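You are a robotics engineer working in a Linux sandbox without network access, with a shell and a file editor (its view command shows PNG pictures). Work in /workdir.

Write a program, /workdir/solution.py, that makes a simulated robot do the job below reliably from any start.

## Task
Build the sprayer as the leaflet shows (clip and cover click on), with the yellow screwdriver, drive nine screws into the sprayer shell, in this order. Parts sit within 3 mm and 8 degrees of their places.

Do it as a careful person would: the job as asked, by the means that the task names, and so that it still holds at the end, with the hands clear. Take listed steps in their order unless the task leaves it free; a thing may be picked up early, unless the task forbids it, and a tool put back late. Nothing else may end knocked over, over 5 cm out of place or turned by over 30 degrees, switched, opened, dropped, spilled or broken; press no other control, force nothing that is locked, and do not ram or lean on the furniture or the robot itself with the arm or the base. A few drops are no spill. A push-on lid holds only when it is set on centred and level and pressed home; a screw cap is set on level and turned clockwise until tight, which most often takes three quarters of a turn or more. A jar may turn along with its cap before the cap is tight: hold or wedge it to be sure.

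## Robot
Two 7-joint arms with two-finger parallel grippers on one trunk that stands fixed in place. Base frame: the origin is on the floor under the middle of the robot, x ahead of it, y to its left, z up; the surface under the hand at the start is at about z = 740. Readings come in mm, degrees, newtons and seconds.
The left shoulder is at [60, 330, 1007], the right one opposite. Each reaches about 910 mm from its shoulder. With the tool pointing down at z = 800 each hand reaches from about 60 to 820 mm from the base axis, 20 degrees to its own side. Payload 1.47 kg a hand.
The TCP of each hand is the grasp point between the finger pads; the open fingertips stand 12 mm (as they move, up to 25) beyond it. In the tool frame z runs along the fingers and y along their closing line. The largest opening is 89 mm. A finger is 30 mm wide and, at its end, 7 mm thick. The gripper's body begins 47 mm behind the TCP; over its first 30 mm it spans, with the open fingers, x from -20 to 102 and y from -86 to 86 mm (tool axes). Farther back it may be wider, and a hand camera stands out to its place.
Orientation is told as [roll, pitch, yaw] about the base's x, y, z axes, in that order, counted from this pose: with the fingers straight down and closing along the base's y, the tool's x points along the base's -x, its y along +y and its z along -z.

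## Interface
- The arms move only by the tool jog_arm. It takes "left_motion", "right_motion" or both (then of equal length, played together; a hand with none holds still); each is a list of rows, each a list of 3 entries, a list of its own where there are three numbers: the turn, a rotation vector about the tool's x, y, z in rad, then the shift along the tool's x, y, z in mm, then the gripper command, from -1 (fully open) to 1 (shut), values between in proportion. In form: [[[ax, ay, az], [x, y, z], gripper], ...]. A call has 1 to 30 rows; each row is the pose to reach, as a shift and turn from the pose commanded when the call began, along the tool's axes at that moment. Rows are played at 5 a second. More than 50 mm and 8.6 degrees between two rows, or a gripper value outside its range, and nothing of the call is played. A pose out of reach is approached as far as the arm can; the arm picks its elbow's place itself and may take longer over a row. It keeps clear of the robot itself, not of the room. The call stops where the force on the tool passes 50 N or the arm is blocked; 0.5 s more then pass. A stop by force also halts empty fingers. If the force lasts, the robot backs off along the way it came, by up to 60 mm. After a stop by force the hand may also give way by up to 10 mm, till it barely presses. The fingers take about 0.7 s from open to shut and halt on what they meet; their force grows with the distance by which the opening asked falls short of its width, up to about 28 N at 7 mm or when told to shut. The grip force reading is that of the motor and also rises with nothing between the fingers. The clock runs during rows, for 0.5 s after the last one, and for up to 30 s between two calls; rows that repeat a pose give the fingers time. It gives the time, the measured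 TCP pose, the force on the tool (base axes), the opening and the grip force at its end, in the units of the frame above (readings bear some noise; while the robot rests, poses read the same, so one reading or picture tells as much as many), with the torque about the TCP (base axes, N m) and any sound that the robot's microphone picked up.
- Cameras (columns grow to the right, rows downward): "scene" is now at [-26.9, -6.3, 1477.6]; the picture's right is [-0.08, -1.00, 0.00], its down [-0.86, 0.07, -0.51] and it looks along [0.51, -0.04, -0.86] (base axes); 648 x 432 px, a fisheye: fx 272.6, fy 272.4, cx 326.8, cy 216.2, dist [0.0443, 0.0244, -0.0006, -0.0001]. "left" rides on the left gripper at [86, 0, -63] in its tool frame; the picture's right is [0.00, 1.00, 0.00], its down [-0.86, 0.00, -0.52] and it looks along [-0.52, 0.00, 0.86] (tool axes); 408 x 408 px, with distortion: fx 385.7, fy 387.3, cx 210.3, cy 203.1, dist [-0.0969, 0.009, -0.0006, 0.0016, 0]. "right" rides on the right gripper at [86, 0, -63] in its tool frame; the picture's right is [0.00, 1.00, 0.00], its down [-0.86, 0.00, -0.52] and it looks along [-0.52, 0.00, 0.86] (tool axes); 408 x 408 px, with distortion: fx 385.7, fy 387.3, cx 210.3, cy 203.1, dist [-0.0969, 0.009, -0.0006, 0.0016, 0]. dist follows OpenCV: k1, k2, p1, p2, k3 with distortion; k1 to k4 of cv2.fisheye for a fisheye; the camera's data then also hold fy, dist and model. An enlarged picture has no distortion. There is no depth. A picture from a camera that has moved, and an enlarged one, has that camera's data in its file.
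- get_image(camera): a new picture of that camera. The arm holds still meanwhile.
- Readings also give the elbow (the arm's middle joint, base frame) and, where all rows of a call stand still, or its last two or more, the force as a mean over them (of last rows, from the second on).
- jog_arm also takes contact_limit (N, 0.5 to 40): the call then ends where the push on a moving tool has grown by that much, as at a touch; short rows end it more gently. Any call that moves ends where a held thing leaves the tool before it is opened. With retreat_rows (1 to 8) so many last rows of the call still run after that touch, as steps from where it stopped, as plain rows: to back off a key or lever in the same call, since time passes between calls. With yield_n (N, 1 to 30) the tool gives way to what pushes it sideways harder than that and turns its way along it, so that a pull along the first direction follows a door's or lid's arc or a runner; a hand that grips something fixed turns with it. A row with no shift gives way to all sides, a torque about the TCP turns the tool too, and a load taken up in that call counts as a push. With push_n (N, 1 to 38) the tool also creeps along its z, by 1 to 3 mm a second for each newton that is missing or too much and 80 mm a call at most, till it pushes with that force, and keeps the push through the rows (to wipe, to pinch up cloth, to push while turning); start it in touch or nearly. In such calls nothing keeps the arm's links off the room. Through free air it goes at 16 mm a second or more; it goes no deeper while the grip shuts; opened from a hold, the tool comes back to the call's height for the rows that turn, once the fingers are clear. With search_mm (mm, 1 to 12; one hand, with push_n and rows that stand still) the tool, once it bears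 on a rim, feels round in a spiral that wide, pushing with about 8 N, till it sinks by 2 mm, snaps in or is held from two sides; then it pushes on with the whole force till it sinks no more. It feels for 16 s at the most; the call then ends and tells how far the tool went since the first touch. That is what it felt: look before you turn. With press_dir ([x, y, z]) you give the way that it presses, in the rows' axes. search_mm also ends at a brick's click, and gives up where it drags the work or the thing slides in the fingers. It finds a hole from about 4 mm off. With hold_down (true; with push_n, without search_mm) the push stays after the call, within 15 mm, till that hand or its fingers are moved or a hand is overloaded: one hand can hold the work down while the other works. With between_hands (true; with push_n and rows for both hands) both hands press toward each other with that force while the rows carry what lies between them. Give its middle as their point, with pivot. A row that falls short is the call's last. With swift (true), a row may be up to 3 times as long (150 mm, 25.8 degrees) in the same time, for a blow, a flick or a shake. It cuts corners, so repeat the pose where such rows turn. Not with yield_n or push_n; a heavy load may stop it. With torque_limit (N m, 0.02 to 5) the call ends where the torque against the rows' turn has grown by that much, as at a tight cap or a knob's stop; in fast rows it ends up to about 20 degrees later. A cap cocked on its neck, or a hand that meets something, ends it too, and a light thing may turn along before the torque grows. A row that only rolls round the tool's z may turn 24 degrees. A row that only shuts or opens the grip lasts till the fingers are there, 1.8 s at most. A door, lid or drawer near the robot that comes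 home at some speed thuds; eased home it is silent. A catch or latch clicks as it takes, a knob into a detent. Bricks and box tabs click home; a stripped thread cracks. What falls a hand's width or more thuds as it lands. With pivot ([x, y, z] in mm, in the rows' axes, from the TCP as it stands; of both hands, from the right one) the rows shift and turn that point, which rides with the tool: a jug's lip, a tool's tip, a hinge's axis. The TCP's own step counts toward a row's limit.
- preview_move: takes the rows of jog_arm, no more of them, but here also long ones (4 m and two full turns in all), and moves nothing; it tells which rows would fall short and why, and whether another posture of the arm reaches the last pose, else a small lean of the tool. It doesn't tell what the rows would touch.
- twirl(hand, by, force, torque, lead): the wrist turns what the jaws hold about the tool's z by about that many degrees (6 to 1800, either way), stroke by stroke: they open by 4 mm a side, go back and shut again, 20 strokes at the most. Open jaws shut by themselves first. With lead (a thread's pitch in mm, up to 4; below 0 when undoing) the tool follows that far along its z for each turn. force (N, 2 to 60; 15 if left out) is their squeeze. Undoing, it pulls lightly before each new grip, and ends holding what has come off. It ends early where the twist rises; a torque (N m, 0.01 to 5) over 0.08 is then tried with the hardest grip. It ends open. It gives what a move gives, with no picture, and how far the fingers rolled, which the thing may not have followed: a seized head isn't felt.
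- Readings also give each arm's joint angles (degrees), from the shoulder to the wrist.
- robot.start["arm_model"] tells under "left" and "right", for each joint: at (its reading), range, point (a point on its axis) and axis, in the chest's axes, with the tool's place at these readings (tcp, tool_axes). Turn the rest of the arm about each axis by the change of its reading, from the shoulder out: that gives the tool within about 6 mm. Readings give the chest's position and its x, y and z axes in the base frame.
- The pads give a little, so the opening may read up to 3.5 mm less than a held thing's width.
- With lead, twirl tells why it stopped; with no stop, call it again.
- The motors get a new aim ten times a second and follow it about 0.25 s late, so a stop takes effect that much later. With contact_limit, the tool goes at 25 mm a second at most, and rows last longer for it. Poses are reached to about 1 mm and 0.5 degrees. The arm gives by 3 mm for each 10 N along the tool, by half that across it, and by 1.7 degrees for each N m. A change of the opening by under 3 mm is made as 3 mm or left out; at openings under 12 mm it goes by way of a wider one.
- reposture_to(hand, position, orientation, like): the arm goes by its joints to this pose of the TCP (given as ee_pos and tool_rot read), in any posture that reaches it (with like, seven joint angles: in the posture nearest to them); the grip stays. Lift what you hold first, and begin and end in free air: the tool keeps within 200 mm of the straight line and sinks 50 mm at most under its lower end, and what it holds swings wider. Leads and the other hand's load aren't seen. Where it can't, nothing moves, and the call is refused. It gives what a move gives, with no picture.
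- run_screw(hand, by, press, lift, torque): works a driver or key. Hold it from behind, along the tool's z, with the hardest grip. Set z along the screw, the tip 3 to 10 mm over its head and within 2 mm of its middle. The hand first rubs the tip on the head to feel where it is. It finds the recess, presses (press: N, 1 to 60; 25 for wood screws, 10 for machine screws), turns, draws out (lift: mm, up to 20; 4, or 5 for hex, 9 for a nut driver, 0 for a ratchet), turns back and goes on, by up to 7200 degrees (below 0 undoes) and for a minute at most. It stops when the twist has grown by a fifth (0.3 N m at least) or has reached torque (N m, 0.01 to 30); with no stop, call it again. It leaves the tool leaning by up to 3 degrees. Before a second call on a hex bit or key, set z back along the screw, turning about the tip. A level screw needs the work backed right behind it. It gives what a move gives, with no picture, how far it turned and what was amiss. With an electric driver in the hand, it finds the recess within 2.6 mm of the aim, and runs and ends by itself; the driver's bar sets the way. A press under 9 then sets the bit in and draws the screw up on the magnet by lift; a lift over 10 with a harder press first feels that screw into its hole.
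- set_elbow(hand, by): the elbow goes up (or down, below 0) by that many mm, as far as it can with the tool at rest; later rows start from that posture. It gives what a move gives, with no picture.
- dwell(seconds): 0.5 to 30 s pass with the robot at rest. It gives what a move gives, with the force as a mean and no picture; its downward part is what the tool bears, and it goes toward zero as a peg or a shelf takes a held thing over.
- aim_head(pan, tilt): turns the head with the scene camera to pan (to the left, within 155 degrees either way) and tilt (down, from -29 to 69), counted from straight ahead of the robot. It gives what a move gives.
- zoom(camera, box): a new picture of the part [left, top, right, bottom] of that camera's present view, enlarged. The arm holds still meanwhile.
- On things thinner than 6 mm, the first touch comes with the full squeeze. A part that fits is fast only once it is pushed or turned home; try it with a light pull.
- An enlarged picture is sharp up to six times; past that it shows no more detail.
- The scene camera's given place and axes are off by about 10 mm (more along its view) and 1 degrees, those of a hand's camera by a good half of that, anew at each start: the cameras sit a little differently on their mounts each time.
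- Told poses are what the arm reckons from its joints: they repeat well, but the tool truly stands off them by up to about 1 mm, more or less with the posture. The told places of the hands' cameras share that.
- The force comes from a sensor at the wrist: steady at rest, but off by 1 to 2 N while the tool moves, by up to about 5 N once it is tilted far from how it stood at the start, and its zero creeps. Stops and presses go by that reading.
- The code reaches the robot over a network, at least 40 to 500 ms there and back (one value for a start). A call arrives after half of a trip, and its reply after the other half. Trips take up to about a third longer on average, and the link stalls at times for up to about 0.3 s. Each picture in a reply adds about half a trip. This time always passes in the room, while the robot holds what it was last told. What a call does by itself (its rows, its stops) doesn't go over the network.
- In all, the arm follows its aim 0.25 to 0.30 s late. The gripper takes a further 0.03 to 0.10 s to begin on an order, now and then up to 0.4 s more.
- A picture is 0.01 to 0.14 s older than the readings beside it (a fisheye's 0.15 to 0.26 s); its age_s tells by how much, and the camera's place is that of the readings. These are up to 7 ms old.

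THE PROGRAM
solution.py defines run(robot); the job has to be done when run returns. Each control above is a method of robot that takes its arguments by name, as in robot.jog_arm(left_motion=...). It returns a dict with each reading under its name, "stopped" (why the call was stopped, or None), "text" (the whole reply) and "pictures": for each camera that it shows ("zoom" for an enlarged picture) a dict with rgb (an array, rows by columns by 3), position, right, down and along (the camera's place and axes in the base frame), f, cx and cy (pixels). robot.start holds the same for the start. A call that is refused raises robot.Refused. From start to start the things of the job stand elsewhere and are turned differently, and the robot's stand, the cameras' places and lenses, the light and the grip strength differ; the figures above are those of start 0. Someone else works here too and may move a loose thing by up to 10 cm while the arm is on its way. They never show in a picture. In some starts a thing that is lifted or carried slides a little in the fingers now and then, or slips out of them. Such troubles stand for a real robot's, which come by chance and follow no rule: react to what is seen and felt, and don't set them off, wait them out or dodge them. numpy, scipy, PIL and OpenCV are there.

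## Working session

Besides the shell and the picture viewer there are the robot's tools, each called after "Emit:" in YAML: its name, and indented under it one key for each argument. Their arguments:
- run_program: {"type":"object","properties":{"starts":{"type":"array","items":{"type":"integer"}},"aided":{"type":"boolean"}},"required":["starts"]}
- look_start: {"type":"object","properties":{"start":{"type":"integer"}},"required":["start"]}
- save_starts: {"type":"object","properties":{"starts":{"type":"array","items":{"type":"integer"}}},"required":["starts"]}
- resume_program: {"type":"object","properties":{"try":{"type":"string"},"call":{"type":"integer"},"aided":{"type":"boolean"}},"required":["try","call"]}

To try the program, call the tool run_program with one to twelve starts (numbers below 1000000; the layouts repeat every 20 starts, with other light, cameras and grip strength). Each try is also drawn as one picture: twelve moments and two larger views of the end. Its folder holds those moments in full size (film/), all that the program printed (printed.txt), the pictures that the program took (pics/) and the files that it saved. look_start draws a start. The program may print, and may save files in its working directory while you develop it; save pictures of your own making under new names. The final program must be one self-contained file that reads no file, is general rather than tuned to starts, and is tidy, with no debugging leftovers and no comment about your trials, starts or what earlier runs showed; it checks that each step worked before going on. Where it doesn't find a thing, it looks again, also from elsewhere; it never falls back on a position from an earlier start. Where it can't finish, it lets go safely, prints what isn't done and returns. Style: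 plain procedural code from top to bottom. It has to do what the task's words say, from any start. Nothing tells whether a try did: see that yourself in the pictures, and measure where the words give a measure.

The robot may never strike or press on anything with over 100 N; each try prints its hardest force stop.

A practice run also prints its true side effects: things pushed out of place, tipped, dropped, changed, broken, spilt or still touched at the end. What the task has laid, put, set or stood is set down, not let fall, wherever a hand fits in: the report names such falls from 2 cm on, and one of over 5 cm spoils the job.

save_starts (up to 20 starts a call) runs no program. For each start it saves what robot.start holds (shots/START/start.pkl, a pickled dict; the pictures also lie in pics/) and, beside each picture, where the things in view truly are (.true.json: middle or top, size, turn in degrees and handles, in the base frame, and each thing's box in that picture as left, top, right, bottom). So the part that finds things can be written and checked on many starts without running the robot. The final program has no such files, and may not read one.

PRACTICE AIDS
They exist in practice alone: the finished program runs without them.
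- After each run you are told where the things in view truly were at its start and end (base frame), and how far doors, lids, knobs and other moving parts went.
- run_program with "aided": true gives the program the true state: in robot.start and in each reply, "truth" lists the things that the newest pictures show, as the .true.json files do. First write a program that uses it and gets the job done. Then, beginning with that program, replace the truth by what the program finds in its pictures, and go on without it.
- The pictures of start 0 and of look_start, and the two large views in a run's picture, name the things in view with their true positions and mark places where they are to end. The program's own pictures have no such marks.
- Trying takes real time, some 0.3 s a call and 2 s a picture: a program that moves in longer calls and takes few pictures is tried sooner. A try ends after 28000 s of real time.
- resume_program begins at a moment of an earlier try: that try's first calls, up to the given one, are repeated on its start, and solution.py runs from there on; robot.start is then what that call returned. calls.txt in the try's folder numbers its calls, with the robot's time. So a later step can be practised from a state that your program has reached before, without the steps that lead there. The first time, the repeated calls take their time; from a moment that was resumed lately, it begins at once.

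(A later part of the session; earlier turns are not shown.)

```bash
cd /workdir && cat src/50_bench.py
```

```text
# ---------------------------------------------------------------- what stands on the bench

MAP_CORNER, MAP_CELL = np.array([150.0, -800.0]), 2.0


def fill(grid, cells, value):
    cv2.fillConvexPoly(grid, cv2.convexHull(np.round(cells[:, ::-1] * 8).astype(np.int32)), float(value), cv2.LINE_8, 3)


def map_cells():
    return np.stack(np.meshgrid(*map(np.arange, state["tall"].shape), indexing="ij"), -1) * MAP_CELL + MAP_CORNER


def colour_chart(views, colour, height):
    """For each cell of the map, how much what shows there at a height looks like a colour."""
    points, charts = np.dstack([map_cells(), np.full(state["tall"].shape, height)]), []
    for view in views:
        pixels, smooth = project(view, points).astype(np.float32), cv2.GaussianBlur(view["rgb"], (0, 0), 1.5)
        charts.append(cv2.remap(likeness(smooth, colour), pixels[..., 0], pixels[..., 1], cv2.INTER_LINEAR))
    return np.max(charts, axis=0).astype(np.float32)


def find_nest(views):
    """The pose of the nest, by its black stops on a light plate: exactly that of the shell where that lies in it."""
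    black, light, shell = colour_chart(views, "black", TABLE + 22), colour_chart(views, "light", TABLE + 6), state["things"]["shell"]
    found = []
    for yaw in heading(shell[:3, 0]) + np.arange(0, 360, 3):
        plate, stops = np.zeros((2, 181, 181), np.float32)
        for mask, pieces in ((plate, SHAPES["nest"][:1]), (stops, STOPS)):
            for piece in pieces:
                fill(mask, apply(turn(Z, yaw), piece["corners"])[:, :2] / MAP_CELL + 90, 1)
            mask /= mask.sum()
        score = cv2.filter2D(black, -1, stops - plate) * cv2.filter2D(light, -1, plate)
        middle = map_cells()[np.unravel_index(score.argmax(), score.shape)]
        found.append((score.max(), shift(*middle, TABLE + SHELL_MIDDLE) @ turn(Z, yaw)))
    score, pose = ranked(found)[0]
    say("found nest", score, pose[:3, 3], heading(pose[:3, 0]), np.array(gap(pose, shell)), "next", max(s for s, p in found if gap(p, pose)[1] > 10))
    close = gap(pose, shell)[0] < 20 and gap(pose, shell)[1] < 2
    return levelled(shell) if close or score < 0.55 and max(gap(shell, levelled(shell))) < 0.01 else pose


def map_bench(views):
    """Marks the bare bench, and takes whatever else is large and not yet known for something tall.

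    Paper counts as the sloping leaflet, and the back of the bench, where signs stand, is out of bounds.
    """
    shape, cells, nest = state["tall"].shape, map_cells(), state["things"]["nest"]
    bare, paper = ((colour_chart(views, colour, TABLE) > 0.5).astype(np.uint8) for colour in ("table", "light"))
    bare = cv2.morphologyEx(bare, cv2.MORPH_OPEN, np.ones((3, 3)))
    known = np.zeros(shape, np.uint8)
    for name, pose in state["things"].items():
        for piece in SHAPES[name]:
            shadow = on_level(views[0], project(views[0], apply(pose, piece["corners"])), TABLE)
            fill(known, (shadow[:, :2] - MAP_CORNER) / MAP_CELL, 1)
    known = cv2.dilate(known, np.ones((7, 7)))
    unknown = cv2.morphologyEx(1 - (bare | known), cv2.MORPH_OPEN, np.ones((25, 25)))
    unknown[np.cumsum(cv2.erode(bare, np.ones((9, 9))) * (cells[..., 0] > nest[0, 3] - 100), 0) == 0] = 0
    foot = np.where(cv2.blur(paper * unknown * 1.0, (41, 41)) > 0.6 * cv2.blur(unknown * 1.0, (41, 41)), 8, 70)
    tall = unknown * np.minimum(foot + 2.8 * MAP_CELL * cv2.distanceTransform(unknown, cv2.DIST_L2, 5), 280)
    state["tall"] = (TABLE + np.where(cells[..., 0] > nest[0, 3] + 350, 350, tall)).astype(np.float32)
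    sides = [state["things"][name][1, 3] for name in {"nest", "board"} & set(state["things"])]
    band = (cells[..., 1] > min(sides) - 400) & (cells[..., 1] < max(sides) + 150)
    patches = cv2.connectedComponents(bare * band, connectivity=4)[1]
    beside = patches[(cv2.dilate(known, np.ones((5, 5))) > 0) & (patches > 0)]
    state["bare"] = patches == np.bincount(beside).argmax()


def heights(centre, reach, cell, without=()):
    """A map about a point of how high things stand: the grid, its corner and its cell."""
    count, corner = int(2 * reach / cell), centre[:2] - reach
    grid = np.full((count, count), TABLE, np.float32)
    tops = [apply(pose, piece["corners"]) for name, pose in state["things"].items() if name not in without
            for piece in SHAPES[name]]
    for corners in sorted(tops, key=lambda corners: corners[:, 2].max()):
        fill(grid, (corners[:, :2] - corner) / cell, corners[:, 2].max())
    into = np.column_stack([np.eye(2) * MAP_CELL / cell, ((MAP_CORNER - corner) / cell)[::-1]])
    return np.maximum(grid, cv2.warpAffine(state["tall"], into, (count, count), borderValue=TABLE)), corner, cell


def widened(chart, by):
    size = 2 * int(round(by / chart[2])) + 1
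    return cv2.dilate(chart[0], cv2.getStructuringElement(cv2.MORPH_ELLIPSE, (size, size))), *chart[1:]


def height_at(chart, points):
    grid, corner, cell = chart
    index = np.clip((points[..., :2] - corner) / cell + 0.5, 0, len(grid) - 1).astype(int)
    return grid[index[..., 0], index[..., 1]]


def clearance(chart, poses, points):
    """For each pose, how far above the map the lowest of the points that ride with it stays."""
    out = []
    for first in range(0, len(poses), 500):
        some = poses[first:first + 500].astype(np.float32)
        placed = points.astype(np.float32) @ some[:, :3, :3].transpose(0, 2, 1) + some[:, None, :3, 3]
        out.append((placed[..., 2] - height_at(chart, placed)).min(1))
    return np.concatenate(out + [[]])


def skin(xs, ys, zs, step):
    """Points on the faces of a box."""
    grid = np.stack(np.meshgrid(*(np.linspace(a, b, int(np.ceil(abs(b - a) / step)) + 1) for a, b in (xs, ys, zs))), -1)
    inner = np.zeros(grid.shape[:3], bool)
    inner[1:-1, 1:-1, 1:-1] = True
    return grid[~inner]


def finger_points(width, opening):
    """Points about the room that the fingers sweep between two openings, counted from the middle of their tips."""
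    rim = [(x, 0) for x in np.linspace(0, 11.5, 6)] + [(13.3, -0.5), (14.5, -1.7)] + [(15, -z) for z in np.arange(3.5, 36, 2.6)]
    step = [(x, -11) for x in (0, 2.7, 5.4, 8)] + [(8, -z) for z in np.arange(14, 36, 3)]
    outer = opening / 2 + 7
    half = [(x, y, z) for x, z in rim for y in np.linspace(width / 2 + 1, outer, 6)]
    half += [(x, outer + y, z) for x, z in step for y in (2.2, 4.4, 6.5)]
    return np.vstack([np.array(half) * [a, b, 1] for a in (-1, 1) for b in (-1, 1)])


def body_points(opening):
    """Points on the gripper behind its fingers, on its camera and on the wrist, in the tool's frame."""
    knuckle, link = opening / 2 + 18, min(opening / 2 + 50, 86)
    return np.vstack([skin(*box, 11) for box in (
        ((-15, 15), (-knuckle, knuckle), (-16, -36)), ((-8, 8), (-link, link), (-36, -50)), ((-22, 34), (-54, 54), (-44, -82)),
        ((-58, 39), (-54, 54), (-82, -185)), ((76, 113), (-14, 14), (-65, -100)), ((-58, 58), (-58, 58), (-185, -300)))])


def headroom(poses, points, without=()):
    """For each pose, how far the points that ride with it stay above everything, with room to spare."""
    poses = np.array(poses).reshape(-1, 4, 4)
    low, high = poses[:, :2, 3].min(0), poses[:, :2, 3].max(0)
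    return clearance(widened(heights((low + high) / 2, (high - low).max() / 2 + 330, 3, without), 7), poses, points)


def room_for(hand, poses):
    """The headroom of a hand as it is now, with its fingers and its load."""
    opening = float(reading(hand, "gripper_width"))
    points = [body_points(opening), finger_points(opening, opening)[::9] + [0, 0, 25]]
    if state[hand]["load"]:
        corners = corners_of(SHAPES[state[hand]["load"]["name"]])
        points.append(apply(inverse(state[hand]["load"]["hold"]), skin(*zip(corners.min(0), corners.max(0)), 10)))
    return headroom(poses, np.vstack(points)) - (state[hand]["load"] or {}).get("sag", 0)


def neighbours(name, pose):
    """The pieces of other things that may hide a thing at a pose, as bodies for casting rays."""
    bodies = []
    for thing, where in state["things"].items():
        middle, reach = apply(inverse(where), pose[:3, 3]), span(name) / 2 + 20
        pieces = [piece for piece in SHAPES[thing] if thing != name and (
            np.abs(np.clip(middle, piece["corners"].min(0), piece["corners"].max(0)) - middle)[:2] < reach).all()]
        bodies += [(pieces, where)] if pieces else []
    return bodies


def support_level(point):
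    """The height of what a thing at this point would lie on."""
    levels = [TABLE]
    for name in {"board", "nest"} & set(state["things"]):
        pose, corners = state["things"][name], SHAPES[name][0]["corners"]
        local = apply(inverse(pose), point)[:2]
        if (local > corners.min(0)[:2]).all() and (local < corners.max(0)[:2]).all():
            levels.append(apply(pose, corners)[:, 2].max())
    return max(levels)


def unrolled(name, pose):
    """The same pose of a round thing, turned about its own axis so that its z is up as far as can be."""
    if name not in ROLL_AXES or abs(pose[2, :3] @ ROLL_AXES[name]) > 0.9:
        return pose
    axis = ROLL_AXES[name]
    up = pose[2, :3] - axis * (pose[2, :3] @ axis)
    return pose @ turn(axis, np.degrees(np.arctan2(np.cross(Z, up) @ axis, up[2])))


def merit_of(name, pose, views, freedom, reaches):
    """Fits a thing to the views from a pose. Returns the merit, 2 at the very best, and the fitted pose."""
    others = neighbours(name, pose)
    pose, share = refine(SHAPES[name], pose, views, np.array(freedom, float), others, reaches)
    sunk = support_level(pose[:3, 3]) - apply(pose, corners_of(SHAPES[name]))[:, 2].min()
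    return share + judge(name, pose, views, others) - 0.1 * max(0, sunk - 1.5), unrolled(name, pose)


def best_fit(name, views, point, reach, lies, level=None):
    """The merit and the pose of a thing that lies near a point in one of the given ways."""
    level = support_level(point) if level is None else level
    tries = []
    for lie in lies:
        poses = [resting(name, turn(Z, yaw) @ lie, point, level) for yaw in range(0, 360, 18)]
        found = ranked(search(name, views[0], point, reach, poses, neighbours(name, poses[0]) if name not in HANDLES else ()))
        tries += [found[0]] + [pair for pair in found if gap(pair[1], found[0][1])[1] > 50][:1]
    if views[0]["camera"] == "scene":
        fits = [merit_of(name, pose, views, (3, 3, 15, 6, 6, 1.5), 1.3 * WIDE) for _, pose in ranked(tries)[:3]]
    else:
        fits = [merit_of(name, pose, views, (8, 8, 15, 6, 6, 4), WIDE) for _, pose in ranked(tries)[:8]]
    return ranked(fits)[0]


def tumbled_fit(name, views, point, reach):
    """The merit and the pose of a thing that may lie anyhow near a point."""
    turns = [turn(vector) for vector in Rotation.random(700, 0).as_rotvec()]
    found = distinct(name, search_in_depth(name, views, point, reach, [shift(point) @ pose for pose in turns]), 14)
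    fits = []
    for _, pose in found:
        close = [pose] + [pose @ turn(0.13 * rotation_vector(step)) for step in turns[:40]]
        pose = search_in_depth(name, views, pose[:3, 3], 0.2 * span(name), close)[0][1]
        fits.append(merit_of(name, pose, views, (15, 15, 15, 6, 6, 6), WIDE))
    return ranked(fits + [merit_of(name, pose, views, (8, 8, 8, 4, 4, 4), WIDE[1:]) for _, pose in ranked(fits)[:3]])[0]


def places_of(name, views, near=None, level=None):
    """Yields poses at which a thing seems to lie in the pictures from the head, the likely ones first."""
    if name in MARKS:
        yield from places_by_marks(name, views, 5)
        return
    chart = heights(np.array([600, 0]), 800, 3, [thing for thing in state["things"] if thing not in FIXTURES or thing == name])
    spots = [(point, view) for point, view in colour_spots(name, views) if height_at(chart, point) < TABLE + 25][:30]
    if near is not None:
        spots.sort(key=lambda spot: np.linalg.norm(spot[0] - near) > 130)
    doubtful = []
    for point, view in spots[:16]:
        merit, pose = best_fit(name, [view], point, 0.4 * span(name), LIES[name][:1] if level else LIES[name], level)
        if height_at(widened(chart, 5), pose[:3, 3]) < TABLE + 22:
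            say("found", name, merit, pose[:3, 3])
            if merit > (1.25 if name == "holder" else 1.45):
                yield pose
            elif merit > 0.8:
                doubtful.append((merit, pose))
    yield from [pose for _, pose in ranked(doubtful)[:3]]


def place_board(board, views):
    """Fits the parts board, with the parts that are still on it, to the pictures from the head."""
    kit = SHAPES["board"][:1] + [solid(piece["colour"], piece["corners"] + CRADLES[name])
                                 for name in state["cradled"] for piece in SHAPES[name]]
    board = shift(board[0, 3], board[1, 3], TABLE + 6) @ turn(Z, heading(board[:3, 0]))
    board, _ = refine(kit, board, views, [0.01, 0.01, 5, 9, 9, 0.01], reaches=(10, 7, 4, 3, 2, 1.4))
    state["things"].update({name: board @ shift(CRADLES[name]) for name in state["cradled"]}, board=board)


def note_place(name, views, level=None):
    near = state["things"].pop(name)[:3, 3] if name in state["things"] else None
    pose = next(places_of(name, views, near, level), None)
    if pose is not None:
        state["things"][name] = pose


def take_stock():
    """Finds everything that the job still needs, and maps the rest of the bench."""
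    views = survey()
    if "nest" not in state["things"]:
        state["things"]["nest"] = find_nest(views)
    for name in ("cover", "driver", "holder"):
        if name not in state["done"]:
            note_place(name, views)
    if "cell" in state["cradled"]:
        note_place("cell", views, TABLE + 8)
        if "cell" in state["things"]:
            place_board(state["things"]["cell"] @ inverse(shift(CRADLES["cell"])), views)
    map_bench(views)
    for name in ("clip", "switch", "head"):
        if name not in state["done"]:
            note_place(name, views)
```

```bash
cd /workdir && cat src/60_plan.py
```

```text
# ---------------------------------------------------------------- choosing a grasp

def contact_map(pieces, axis, width):
    """Points of a thing's middle plane where both pads would touch it, and where something stands out between them."""
    size = np.abs(corners_of(pieces)).max() + 2
    line = np.arange(-size, size, 0.7)
    first, second = np.eye(3)[axis == 0]
    points = (line[:, None, None] * first + line[None, :, None] * second).reshape(-1, 3)
    half = np.array([1e4 * (1 - cast([(pieces, np.eye(4))], side * 1e4 * axis, points - side * 1e4 * axis)[0]) for side in (-1, 1)])
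    return points[(np.abs(half - width / 2) < 0.01 * width + 0.02).all(0)], points[(half > width / 2 + 1.2).any(0)], 0.7 ** 2


def grasps_of(name):
    """For each closing axis the frames of the fingertips, in the thing's axes, that hold it, and the cost of each."""
    if name in state["grasps"]:
        return state["grasps"][name]
    families, (pieces, middle) = [], HANDLES.get(name, (SHAPES[name], np.zeros(3)))
    sideways, depths = (a.ravel() for a in np.meshgrid(np.arange(-12, 13, 3.0), np.arange(-14, 24, 1.0)))
    for axis, width in GRIPS[name]:
        by_edges = name in SLABS and width > 5
        touch, bulge, area = contact_map(SLABS[name] if by_edges else pieces, axis, width)
        frames, costs, ways = [], [], []
        for angle in range(0, 360, 5):
            along = apply(turn(axis, angle), np.roll(axis, 1))
            frame = np.eye(4)
            frame[:3, :3] = np.array([np.cross(axis, along), axis, along]).T
            (x, z), (bulge_x, bulge_z) = ((p @ frame[:3, 0] - sideways[:, None], p @ along - depths[:, None]) for p in (touch, bulge))
            covered = (np.abs(x) < 14.5) & (z < -1.5) & (z > -38) & (np.abs(x) + z < 11.5)
            held = covered.sum(1) * area
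            worth = held / (held + 0.4 * min(len(touch) * area, 150))
            lever = np.abs((covered * x).sum(1) / np.maximum(covered.sum(1), 1) + sideways)
            good = (worth > 0.2) & ~((np.abs(bulge_x) < 15.5) & (bulge_z < 0.7)).any(1)
            for half in (0, 180):
                some = np.tile(frame @ turn(Z, half), (good.sum(), 1, 1))
                some[:, :3, 3] = middle + sideways[good, None] * frame[:3, 0] + depths[good, None] * along
                frames.append(some)
                costs.append((4 * (1 - worth) + lever / 15 + np.abs(sideways) / 25 + 2 * by_edges)[good])
                ways.append(np.full(good.sum(), 2 * angle + half // 180))
        families.append({"width": width, "frames": np.vstack(frames), "costs": np.hstack(costs), "ways": np.hstack(ways)})
    state["grasps"][name] = families
    return families


def opened(width, margin):
    return max(width + 2 * margin, 13)


def finger_costs(name, pose, family, seating):
    """The cost of each grasp of a thing at a pose for want of room, and by how much it must be let go too high."""
    tips = pose @ family["frames"]
    lean = np.degrees(np.arccos(np.clip(-tips[:, 2, 2], -1, 1)))
    usable = (lean < 66) & (np.abs(tips[:, 2, 1]) < 0.7)
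    chart = heights(pose[:3, 3], 75, 0.5, [name])
    points = finger_points(family["width"], opened(family["width"], 2.5 if seating else 3.5))
    tight, roomy = np.full((2, len(tips)), -99.0)
    tight[usable] = clearance(widened(chart, 1), tips[usable], points) - 0.6
    allowance = 3 if seating and name in ROLL_AXES else 0
    usable &= tight >= -allowance
    roomy[usable] = clearance(widened(chart, 2), tips[usable], points) - 1.6
    drop = np.clip(-tight, 0, allowance)
    return np.where(usable, (lean / 60) ** 2 + lean / 150 + 2 * np.abs(tips[:, 2, 1]) + 0.3 * drop + 0.5 * ramp(roomy, 0, -2), np.inf), drop


def shortlist(family, costs):
    """The cheapest grasp for each way of pointing the hand."""
    order = np.argsort(costs)[:np.isfinite(costs).sum()]
    return order[np.unique(family["ways"][order], return_index=True)[1]]


def reach_costs(hand, poses):
    """The cost of poses for an arm, which must also get a little way above them."""
    if not len(poses):
        return np.zeros(0)
    ease = postures(hand, np.vstack([poses, raised(poses, 70)]))[1].reshape(2, -1).min(0)
    return np.where(ease > 0, (1 - ease) ** 2, np.inf)


def holds_for(name, stations, memory):
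    """The grasps that leave the fingers room at each (pose, seating) station of a thing, with their costs."""
    options = []
    for index, family in enumerate(grasps_of(name)):
        costs = family["costs"]
        for pose, seating in stations:
            key = (pose.tobytes(), seating, index)
            if key not in memory:
                memory[key] = finger_costs(name, pose, family, seating)
            costs, drop = costs + memory[key][0], memory[key][1]
        for k in shortlist(family, costs):
            hold = family["frames"][k] @ shift(0, 0, -tip_reach(family["width"]))
            options.append({"cost": costs[k], "hold": hold, "width": family["width"], "drop": drop[k], "goal": pose})
    return options


def room_costs(name, poses):
    """The cost of poses at which the gripper's body comes close to another thing, or at which it has met one before."""
    room = headroom(poses, body_points(max(width for _, width in GRIPS[name]) + 10), [name])
    costs = np.where(room > (-9 if name == "driver" else -1.5), np.interp(room, [-9, 0, 3], [3, 1, 0]), np.inf)
    for pose in state["blocked"]:
        costs += 2 * (np.linalg.norm((poses - pose)[:, :3] * [40, 40, 40, 1], axis=(1, 2)) < 12)
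    return costs


def cheapest(name, options, start, goal=None):
    """The best of the options that an arm can reach at both ends, with that arm; None where there is none."""
    best = None
    if options:
        holds = np.array([option["hold"] for option in options])
        goals = np.array([option["goal"] if goal is None else goal for option in options])
        basis = [option["cost"] for option in options] + room_costs(name, start @ holds) + room_costs(name, goals @ holds)
        for hand in HANDS:
            costs = basis.copy()
            for poses in (start @ holds, goals @ holds):
                near = np.isfinite(costs)
                costs[near] += reach_costs(hand, poses[near])
            k = costs.argmin()
            if costs[k] < (np.inf if best is None else best["cost"]):
                best = dict(options[k], cost=costs[k], hand=hand, goal=goals[k])
    return best


def free_spots(name, count):
    """Places on the bare bench with much room about them that both arms reach well."""
    cells = map_cells()
    clear = (state["bare"] > 0) & (height_at(heights(np.array([600, 0]), 800, MAP_CELL, [name]), cells) == TABLE)
    room = cv2.distanceTransform(clear.astype(np.uint8), cv2.DIST_L2, 5) * MAP_CELL
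    far = np.max([np.linalg.norm(cells - state["arm_model"][hand]["point"][0][:2], axis=-1) for hand in HANDS], axis=0)
    merit = np.where(room > span(name) / 2 + 12, np.minimum(room, 50) - 0.25 * np.maximum(far - 600, 0) - 0.01 * far, -np.inf)
    spots = []
    while len(spots) < count and np.isfinite(merit.max()):
        spots.append(cells[np.unravel_index(merit.argmax(), merit.shape)])
        merit[np.linalg.norm(cells - spots[-1], axis=-1) < 120] = -np.inf
    return spots


def seats_of(name):
    seat = state["things"]["nest"] if name == "shell" else state["things"]["shell"] @ shift(SEATS[name])
    return [seat, seat @ turn(Z, 180)] if name in REVERSIBLE and name not in state["cradled"] else [seat]


def is_at(name, seat, pose):
    distance, angle = gap(seat, pose)
    return distance < 2.5 and angle < min(7, 380 / span(name))


def in_seat(name):
    return name in state["things"] and any(is_at(name, seat, state["things"][name]) for seat in seats_of(name))


def into_seat(name, start, memory):
    return [option for seat in seats_of(name) for option in holds_for(name, [(start, False), (seat, True)], memory)]


def stops_for(name):
    """Yields groups of poses, alike but for their yaw, in which a thing can be left to be grasped anew."""
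    if name in SLABS and "board" in state["things"]:
        for lie in (UPRIGHT, ON_REAR, ON_FRONT) if name == "green" else (UPRIGHT, ON_LEFT, ON_RIGHT):
            spot = apply(state["things"]["board"], CRADLES[name])
            yield [resting(name, state["things"]["board"] @ turn(Z, yaw) @ lie, spot, TABLE + 8) for yaw in (0, 180)]
    for spot in free_spots(name, 4):
        for lie in LIES[name][name in SLABS:]:
            yield [resting(name, turn(Z, yaw) @ lie, spot, TABLE) for yaw in range(0, 360, 30)]


def relay(name, start, memory):
    """The best carry to a stop from which a thing gets into its seat, or at least lies better."""
    best = None
    for count, stops in enumerate(stops_for(name)):
        if count >= len(LIES[name]) and best is not None and best["cost"] < 14:
            break
        there, onward = holds_for(name, [(start, False), (stops[0], True)], memory), into_seat(name, stops[0], memory)
        for stop in stops:
            first = cheapest(name, there, start, stop) if max(gap(start, stop)) > 25 else None
            if first is not None:
                second = cheapest(name, onward, stop)
                cost = first["cost"] + (second["cost"] if second else 20 - 3 * stop[2, 2] + 9 * (stop[2, :3] @ start[2, :3] > 0.9))
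                if best is None or cost < best["cost"]:
                    best = dict(first, cost=cost)
    return best


def plan(name):
    """The next carry of a part: into its seat, or where that can't be done well, to a stop on the bench."""
    start, memory = state["things"][name], {}
    direct = cheapest(name, into_seat(name, start, memory), start)
    if direct is None or direct["cost"] > 6 and name not in state["cradled"]:
        detour = relay(name, start, memory)
        if detour is not None and (direct is None or detour["cost"] < direct["cost"] + 2):
            return dict(detour, final=False)
    if direct is None:
        raise Trouble(f"there is no way to grasp the {name}")
    return dict(direct, final=True)


def over_well(well, yaw, above):
    """The pose of the driver upright with its nose so far above the mouth of a well."""
    return shift(apply(state["things"]["cover"], WELLS[well]) + [0, 0, NOSE + above]) @ turn(Z, yaw) @ turn(Y, 90)


def driver_hold(along, lean, depth):
    """A hold on the driver's side near its waist, leaning towards the nose, with the hand's camera towards the rear end."""
    return shift(HANDLES["driver"][1] + along * X) @ turn(Y, 180 - lean) @ shift(0, 0, depth - tip_reach(34))


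def upright_cost(hand, hold):
    """The cost for an arm of getting the driver upright into all wells, and the best yaw for that."""
    yaws = range(0, 360, 10)
    poses = np.array([over_well(well, yaw, above) @ hold for yaw in yaws for well, above in ((0, -8), (3, -8), (7, -8), (8, -8), (4, 30))])
    ease = postures(hand, poses)[1]
    costs = np.where((ease > 0.1) & (headroom(poses, body_points(34), ["driver"]) > 5), 3 * (1 - ease) ** 2, np.inf)
    costs = costs.reshape(len(yaws), -1).max(1)
    return costs.min(), yaws[costs.argmin()]


def driver_grasps(start, goal, reach):
    """The best side grasps on the driver within reach of its centre of weight. It is round, so the hand may roll about it."""
    grid = np.array(np.meshgrid(np.arange(-reach, reach + 1, 6.0), range(-10, 26, 5), [6, 9, 13], np.arange(-21, 22, 3.5))).reshape(4, -1).T
    holds, rolls = np.array([driver_hold(*row[:3]) for row in grid]), np.array([turn(X, roll) for roll in grid[:, 3]])
    costs = np.abs(grid - [0, 20, 13, 0]) @ [0.12, 0.01, 0.08, 0.03]
    for pose in (start, goal):
        chart = widened(heights(pose[:3, 3], 130, 0.5, ["driver"]), 1.5)
        costs[clearance(chart, pose @ rolls @ holds @ shift(0, 0, tip_reach(34)), finger_points(34, 41)) < 1] = np.inf
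        free = np.isfinite(costs)
        costs[free] += room_costs("driver", (pose @ rolls @ holds)[free]) if free.any() else 0
    return [{"cost": costs[k], "hold": holds[k], "lean": grid[k, 1], "start": start @ rolls[k], "goal": goal @ rolls[k],
             "width": 34, "sag": abs(grid[k, 0])} for k in np.argsort(costs)[:min(np.isfinite(costs).sum(), 400)]]


def driver_carry(start, goal, upright):
    """A grasp with which an arm gets the driver to a goal, and before that upright into every well if that is asked; or None."""
    options, best = driver_grasps(start, goal, 12 if upright else 42), None
    for hand in HANDS if options else ():
        by_lean = {lean: upright_cost(hand, driver_hold(0, lean, 10))[0] if upright else 0 for lean in {each["lean"] for each in options}}
        costs = [each["cost"] + by_lean[each["lean"]] for each in options] + sum(
            reach_costs(hand, np.array([each[end] @ each["hold"] for each in options])) for end in ("start", "goal")) / 2
        for k in np.argsort(costs)[:min(np.isfinite(costs).sum(), 5)]:
            cost, yaw = upright_cost(hand, options[k]["hold"]) if upright else (0, None)
            cost += costs[k] - by_lean[options[k]["lean"]]
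            if cost < (np.inf if best is None else best["cost"]):
                best = dict(options[k], cost=cost, hand=hand, yaw=yaw)
    return best


def plan_driver(home, upright):
    """The next carry of the driver: by way of the wells if asked, and home if it can be; or else to a stop on the bench."""
    start = state["things"]["driver"]
    carry = driver_carry(start, home, upright) or upright and driver_carry(start, start, True)
    if carry:
        return carry
    take_stock()
    for spot in free_spots("driver", 2):
        for yaw in heading(start[:3, 0]) + np.array([0, 45, -45, 90, -90, 135, -135, 180]):
            stop = resting("driver", turn(Z, yaw), spot, TABLE)
            carry = driver_carry(stop, stop if upright else home, upright) and driver_carry(start, stop, False)
            if carry:
                return carry
    raise Trouble("there is no way to grasp the driver")
```

```bash
cd /workdir && sed -n 1,330p src/70_steps.py
```

```text
# ---------------------------------------------------------------- looking closely

def close_views(hand, name, pose):
    """Enlarged pictures of a thing by a hand's camera from where that is."""
    if name in MARKS:
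        return [keep(view, name) for view in look_at_bosses(hand, pose)]
    return [keep(look(hand, pose[:3, 3], span(name) * 1.25 + 36), name)]


def anchored(views):
    """The views that a hand has just taken, shifted so that the housing in the nest shows just where it is known to be."""
    name = "cover" if "cover" in state["done"] else "shell"
    if name not in state["things"]:
        return views
    pose = state["things"][name]
    offset = marks_offset(name, keep(look(views[0]["camera"], pose[:3, 3], 260), "anchor"), pose)
    return [dict(view, pose=shift(-offset) @ view["pose"]) for view in views]


def viewpoints(hand, point, distance, tilts):
    """Tool poses from which the hand's camera looks at a point, the camera's poses, and their costs."""
    poses = np.array([viewpoint(hand, point, distance + extra, yaw, tilt)
                      for extra in (0, 90) for tilt in tilts for yaw in range(0, 360, 20)])
    ease = postures(hand, poses)[1]
    room = headroom(poses, np.vstack([body_points(89), finger_points(20, 89)[::9] + [0, 0, 25]]))
    sights = poses @ state[hand]["mount"]
    far = np.linalg.norm(sights[:, :3, 3] - point, axis=1) / distance
    return poses, sights, np.where((ease > 0.05) & (room > 10), 3 * (far - 1) + (1 - ease) ** 2, np.inf)


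def best_pair(hand, poses, sights, costs):
    """Two of the viewpoints with a good angle between them and little turning of the wrist: their cost and their indices."""
    apart = np.degrees(np.arccos(np.clip(sights[:, :3, 2] @ sights[:, :3, 2].T, -1, 1)))
    roll = postures(hand, poses)[0][:, 6]
    pairs = (costs + np.abs(roll - reading(hand, "joint angles")[6]) / 500)[:, None] + costs + np.abs(roll[:, None] - roll) / 500
    pairs += 5 * ramp(apart, 55, 0)
    return pairs.min(), list(np.unravel_index(pairs.argmin(), pairs.shape))


def visit(name, pose, hand=None):
    """Takes a camera to two sides of a thing in turn and yields its hand: the given one if it gets there well."""
    options = {}
    for each in HANDS:
        poses, sights, costs = viewpoints(each, pose[:3, 3], max(200, 1.35 * span(name)), (31, 15, 0, -12, -24))
        edge_on = ramp(np.abs(sights[:, :3, 2] @ pose[:3, :3] @ GRIPS[name][0][0]), 0.33, 0.1) * (name in SLABS)
        cost, pair = best_pair(each, poses, sights, costs + ramp(sights[:, 2, 2], -0.7, -0.5) + 2 * edge_on)
        options[each] = cost, poses[pair]
    hand = min(HANDS, key=lambda each: options[each][0] - 2 * (each == hand))
    if not np.isfinite(options[hand][0]):
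        raise Trouble(f"no camera can get near the {name}")
    park(other(hand))
    for station in options[hand][1]:
        travel(hand, station)
        yield hand


def views_of(name, pose, hand=None, correct=list):
    """Close pictures of a thing from two sides, each set with the given correction."""
    return [view for each in visit(name, pose, hand) for view in correct(close_views(each, name, pose))]


def look_down(point, distance, field):
    """A picture of a point from straight above, or from as near to that as a hand gets."""
    options = []
    for hand in HANDS:
        poses, sights, costs = viewpoints(hand, point, distance, (31, 15, 0))
        costs += np.abs(postures(hand, poses)[0][:, 6] - reading(hand, "joint angles")[6]) / 200 + 20 * np.hypot(*sights[:, :2, 2].T)
        options.append((costs.min() + gap(tool(hand), shift(point))[0] / 300, hand, poses[costs.argmin()]))
    cost, hand, pose = min(options, key=lambda option: option[0])
    if not np.isfinite(cost):
        raise Trouble("no camera can get above the place")
    park(other(hand))
    set_opening(hand, 89)
    travel(hand, pose)
    return keep(look(hand, point, field), "down")


def settle(name, pose, views, freedom=(4, 4, 8, 4, 4, 2)):
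    """Fits a thing that is near the given pose. Returns the merit, 2 at the very best, and the pose."""
    if name in MARKS:
        return fit_marks(name, pose, views, np.array(freedom, float))
    return merit_of(name, pose, views, freedom, WIDE[1:])


def grounded(name, pose):
    """The pose with the thing set exactly on the bench or in its cradle, where it is within the error of the pictures from there."""
    for lie in LIES[name]:
        flat = shift(pose[:3, 3]) @ swing(pose[:3, :3] @ lie[2, :3], Z) @ shift(-pose[:3, 3]) @ pose
        flat = resting(name, flat, pose[:3, 3], support_level(pose[:3, 3]) + 2 * (name in state["cradled"]))
        if gap(flat, pose)[0] < 1.1 and gap(flat, pose)[1] < 2.5:
            return flat
    return pose


def fit_near(name, believed, views):
    """The merit and the pose of a thing that lies about where it is believed to, but perhaps quite differently."""
    point, reach = believed[:3, 3], max(15, 0.25 * span(name))
    fits = [settle(name, believed, views)]
    if name in MARKS:
        fits += [settle(name, raised(believed, up), views, (15, 15, 8, 15, 15, 15)) for up in (0, -12, 25, 50) if fits[0][0] < 2]
        return ranked(fits)[0]
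    fits.append(settle(name, search(name, views[0], point, 10, [believed], neighbours(name, believed))[0][1], views))
    if name not in state["cradled"] and (name != "driver" or ranked(fits)[0][0] < 1.4):
        fits.append(best_fit(name, views, point, reach, LIES[name]))
    if ranked(fits)[0][0] < (1.3 if name in state["cradled"] else 1.65):
        merit, pose = tumbled_fit(name, views, point, reach + 5)
        say("   tumbled", merit, "against", ranked(fits)[0][0])
        fits.append((merit - 0.05, pose))
    return ranked(fits)[0]


def inspect(name):
    """Finds out exactly how a thing lies, where it is believed to be or close by. Returns whether it is there."""
    for _ in range(2):
        believed = state["things"][name]
        views = views_of(name, believed)
        merit, pose = fit_near(name, believed, views)
        say("inspect", name, views[0]["camera"], merit, pose[:3, 3], ypr_(pose), "moved", np.array(gap(believed, pose)), "ground", np.array(gap(pose, grounded(name, pose))), truth_of(name))
        views[0]["fit"], views[0]["believed"], views[0]["things"], views[0]["truth"] = pose, believed, dict(state["things"]), TRUTH.get(NAMES.get(name))
        if merit > 0.9:
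            state["things"][name] = grounded(name, pose)
        if merit < 0.9 or gap(believed, pose)[0] < 10:
            break
    return merit > 1.1


def places_about(name, near):
    """Rough poses of a thing that was lost at a point, from a look straight down."""
    view, chart = look_down(near * [1, 1, 0] + [0, 0, TABLE], 380, 400), widened(heights(near, 260, 2), 4)
    if name in MARKS:
        return places_by_marks(name, [view], 9)
    points = [point for point, _ in colour_spots(name, [view]) if height_at(chart, point) < TABLE + 75][:6]
    points = [on_level(view, project(view, point), min(height_at(chart, point), TABLE + 40) + 5) for point in points]
    say("  spots", name, np.array(points), "near", near)
    return [shift(point) for point in sorted(points, key=lambda point: np.linalg.norm((point - near)[:2]) > 50 + span(name))]


def guesses(name, near):
    """Yields poses at which to look for a thing: about where it last was, then all over the bench."""
    for point in (near, state["things"]["nest"][:3, 3], near):
        if point is not None:
            yield from places_about(name, point)
        yield from places_of(name, survey(), near)


def locate(name):
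    """Makes sure how a thing lies, wherever it has got to."""
    things = state["things"]
    if name in things and inspect(name):
        return
    if name in state["cradled"]:
        before = things.get(name)
        take_stock()
        if name in things and (before is None or gap(before, things[name])[0] > 5) and inspect(name):
            return
        state["cradled"].discard(name)
    if name in things:
        state["lost"][name] = things.pop(name)[:3, 3]
    for pose in guesses(name, state["lost"].get(name)):
        things[name] = pose
        if inspect(name):
            return
        del things[name]
    raise Trouble(f"the {name} was not found")


def refit_shell():
    """The shell has some play in its nest: finds out again just where it is."""
    pose = state["things"]["shell"]
    merit, fitted = settle("shell", pose, views_of("shell", pose), (0.01, 0.01, 1, 3, 3, 0.01))
    if merit > 1.1:
        state["things"]["shell"] = fitted
    say(" refit shell", merit, fitted[:3, 3] - pose[:3, 3], gap(pose, fitted)[1], fitted[:3, 3])


def refit_nest():
    """Finds out exactly where the empty nest is."""
    for _ in range(3):
        pose = state["things"]["nest"]
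        fitted, share = refine(STOPS, pose, views_of("shell", pose), np.array([0.01, 0.01, 3, 9, 9, 0.01]),
                               neighbours("nest", pose), (9, 6, *WIDE))
        say(" refit nest", share, fitted[:3, 3], heading(fitted[:3, 0]), np.array(gap(pose, fitted)))
        state["things"]["nest"] = levelled(fitted)
        if share > 0.3 and gap(pose, fitted)[0] < 2:
            return
    raise Trouble("the nest was not made out")


# ---------------------------------------------------------------- the load between the fingers

def load_pose(hand):
    return tool(hand) @ inverse(state[hand]["load"]["hold"])


def holds_on(hand):
    width = state[hand]["load"]["width"]
    return reading(hand, "gripper_width") > width - min(4, 0.6 * width)


def check_grip(hand):
    if not holds_on(hand):
        raise Trouble(f"the {state[hand]['load']['name']} has slipped out of the fingers")


def held_as(hand, name, pose):
    """The hold on a thing that lay at the pose, once the pads have centred it and laid themselves flat on it."""
    hold = inverse(pose) @ tool(hand)
    axis = max((axis for axis, _ in GRIPS[name]), key=lambda axis: abs(axis @ hold[:3, 1]))
    middle = np.array(HANDLES[name][1]) if name in HANDLES else np.zeros(3)
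    tips = apply(hold, [0, 0, 20])
    hold = shift(tips) @ swing(hold[:3, 1], axis * np.sign(axis @ hold[:3, 1])) @ shift(-tips) @ hold
    return shift(axis * (axis @ (middle - tips))) @ hold


def glance(hand):
    """Fits the load in the hand's own camera. Returns by how many mm it has moved there since the last glance."""
    load = state[hand]["load"]
    if load["name"] in MARKS:
        return 0
    shape, before = SHAPES[load["name"]], load.get("seen", inverse(load["hold"]))
    view, = close_views(hand, load["name"], tool(hand) @ before)
    fitted, share = refine(shape, tool(hand) @ before, [view], np.array([1, 5, 1, 2, 0.5, 2]), axes=tool(hand))
    pixels = [project(view, apply(pose, corners_of(shape))) for pose in (tool(hand) @ before, fitted)]
    moved = np.linalg.norm(pixels[1] - pixels[0], axis=1).max() / scale_at(view, fitted[:3, 3])
    say("   glance", load["name"], "moved", moved, "share", share, load.get("share"), (inverse(tool(hand)) @ fitted)[:3, 3] - before[:3, 3], "w", reading(hand, "gripper_width"))
    view["fit"], view["hold"] = fitted, load["hold"]
    lost_sight = share < load.get("share", 0.85) - 0.25
    load.update(seen=inverse(tool(hand)) @ fitted, share=share)
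    return np.inf if lost_sight else moved


def arm_balls(pose, elbow):
    """Balls about a gripper, its camera and its forearm, as rows of middle and radius."""
    middles = np.vstack([apply(pose, [[0, 0, 0], [0, 0, -60], [90, 0, -80], [0, 0, -130], [0, 0, -210]]),
                         np.linspace(apply(pose, [0, 0, -290]), elbow, 5)])
    return np.column_stack([middles, [50, 75, 35, 65, 60] + [65] * 5])


def watch_points(name):
    """The points of a thing that show best how it is held, and how wide a picture of them should be."""
    if name == "driver":
        return np.outer([NOSE, 80, 70, 60], X), 150
    return MARKS.get(name, corners_of(SHAPES[name])), span(name) * 1.25 + 30


def watch_places(hand, held, elbow):
    """The other hand's viewpoints on the load of a hand that is at the pose held, with costs for what is in the way."""
    watcher, name, pose = other(hand), state[hand]["load"]["name"], held @ inverse(state[hand]["load"]["hold"])
    points, field = apply(pose, watch_points(name)[0]), watch_points(name)[1]
    poses, sights, costs = viewpoints(watcher, points.mean(0), max(230, 1.2 * field), (0, -12, -24, -36))
    corners = apply(pose, corners_of(SHAPES[name]))
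    busy = np.vstack([arm_balls(held, elbow), np.column_stack([corners, np.full(len(corners), 15)])])
    hiders = gripper_at(held, reading(hand, "gripper_width")) + [(SHAPES[name], pose)] * (name == "driver")
    own_elbow = np.array(state["arm_model"][watcher]["point"][0]) + state["chest"] + [60, 0, 280]
    for k in np.nonzero(np.isfinite(costs))[0]:
        balls = np.vstack([arm_balls(blend(poses[k], parking(watcher), share), own_elbow) for share in (0, 0.15, 0.3, 0.5)])
        apart = (np.linalg.norm(balls[:, None, :3] - busy[:, :3], axis=2) - balls[:, 3:] - busy[:, 3]).min()
        hidden = np.mean(cast(hiders, sights[k, :3, 3], points - sights[k, :3, 3])[0] < 0.985) if apart > 20 else 1
        costs[k] += np.inf if hidden > 0.8 else ramp(apart, 70, 20) + 4 * hidden
    return poses, sights, costs


def show_poses(hand):
    """Poses about the nest, the best first, at which the other hand's camera gets at a hand's load."""
    middle, nest = load_pose(hand)[:3, 3], state["things"]["nest"][:3, 3]
    poses = np.array([shift(nest[0] + x, nest[1] + y, middle[2] + 25) @ turn(Z, yaw) @ shift(-middle) @ state[hand]["aim"]
                      for x in (-50, 30, 110) for y in (-120, 0, 120) for yaw in range(-120, 121, 30)])
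    joints, ease = postures(hand, poses)
    elbows, options = forward(hand, joints)[3], []
    for k in np.nonzero((ease > 0.2) & (room_for(hand, poses) > 10))[0]:
        cost = best_pair(other(hand), *watch_places(hand, poses[k], elbows[k]))[0] + sum(gap(poses[k], state[hand]["aim"])) / 200 - ease[k]
        options += [(-cost, poses[k])] if np.isfinite(cost) else []
    say("   show", np.array([-c for c, _ in ranked(options)[:4]]))
    return [pose for _, pose in ranked(options)[:8] if way_to(hand, pose) is not None]


def watch_views(hand):
    """Pictures of a hand's load from two sides, by the other hand; none where that can't get near."""
    watcher, name, pose = other(hand), state[hand]["load"]["name"], load_pose(hand)
    points, field = watch_points(name)
    poses, sights, costs = watch_places(hand, tool(hand), reading(hand, "elbow"))
    set_opening(watcher, 89)
    views = {}
    for _ in range(12):
        cost, pair = best_pair(watcher, poses, sights, costs)
        waiting = [k for k in pair if k not in views]
        if not np.isfinite(cost) or not waiting:
            break
        way = clear_way_to(watcher, poses[waiting[0]])
        if way is None or play(watcher, way):
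            say("   watcher blocked", way is None)
            costs[waiting[0]] = np.inf
        else:
            middle = apply(pose, points.mean(0))
            views[waiting[0]] = anchored(close_views(watcher, name, pose) if name in MARKS else [keep(look(watcher, middle, field), "watch")])
        park(watcher)
    say("   watch cost", cost, len(views))
    return sum(views.values(), [])


def fit_load(hand, views):
    """The share of a load's outline that the views bear out, and its pose, which may have slid and turned between the pads."""
    name, best = state[hand]["load"]["name"], (-1, load_pose(hand))
    count = 3 if name in MARKS else span(name) // 14
    slides = [shift(0, 0, 4)] + [shift(x, 0, 0) for x in (-9, -4, 4, 9)]
    slides += [turn(Y, k * 360 / span(name)) for k in np.arange(-count, count + 1)]
    pads = tool(hand) @ shift(0, 0, 15)
    while True:
        fits = []
        for start in [pads @ slide @ inverse(pads) @ best[1] for slide in slides]:
            if name in MARKS:
                merit, pose = settle(name, start, views, (4, 2, 0.05, 0.05, 4, 4))
                fits.append((0.6 * merit, pose))
            else:
                fits.append(refine(SHAPES[name], start, views, np.array([2, 12, 2, 5, 1.5, 5]), axes=pads)[::-1])
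        say("   fits", np.array([s for s, _ in fits]))
        found = max(fits, key=lambda pair: pair[0] - 0.003 * sum(gap(pair[1], load_pose(hand))))
        if found[0] < best[0] + 0.06:
            return best
        best = found


def measure_hold(hand):
    """Lets the other hand's camera measure how the load is held, and corrects the hold. Returns by how many mm."""
    load = state[hand]["load"]
    name, views = load["name"], watch_views(hand)
    for pose in [] if views else show_poses(hand)[:3]:
        travel(hand, pose)
```

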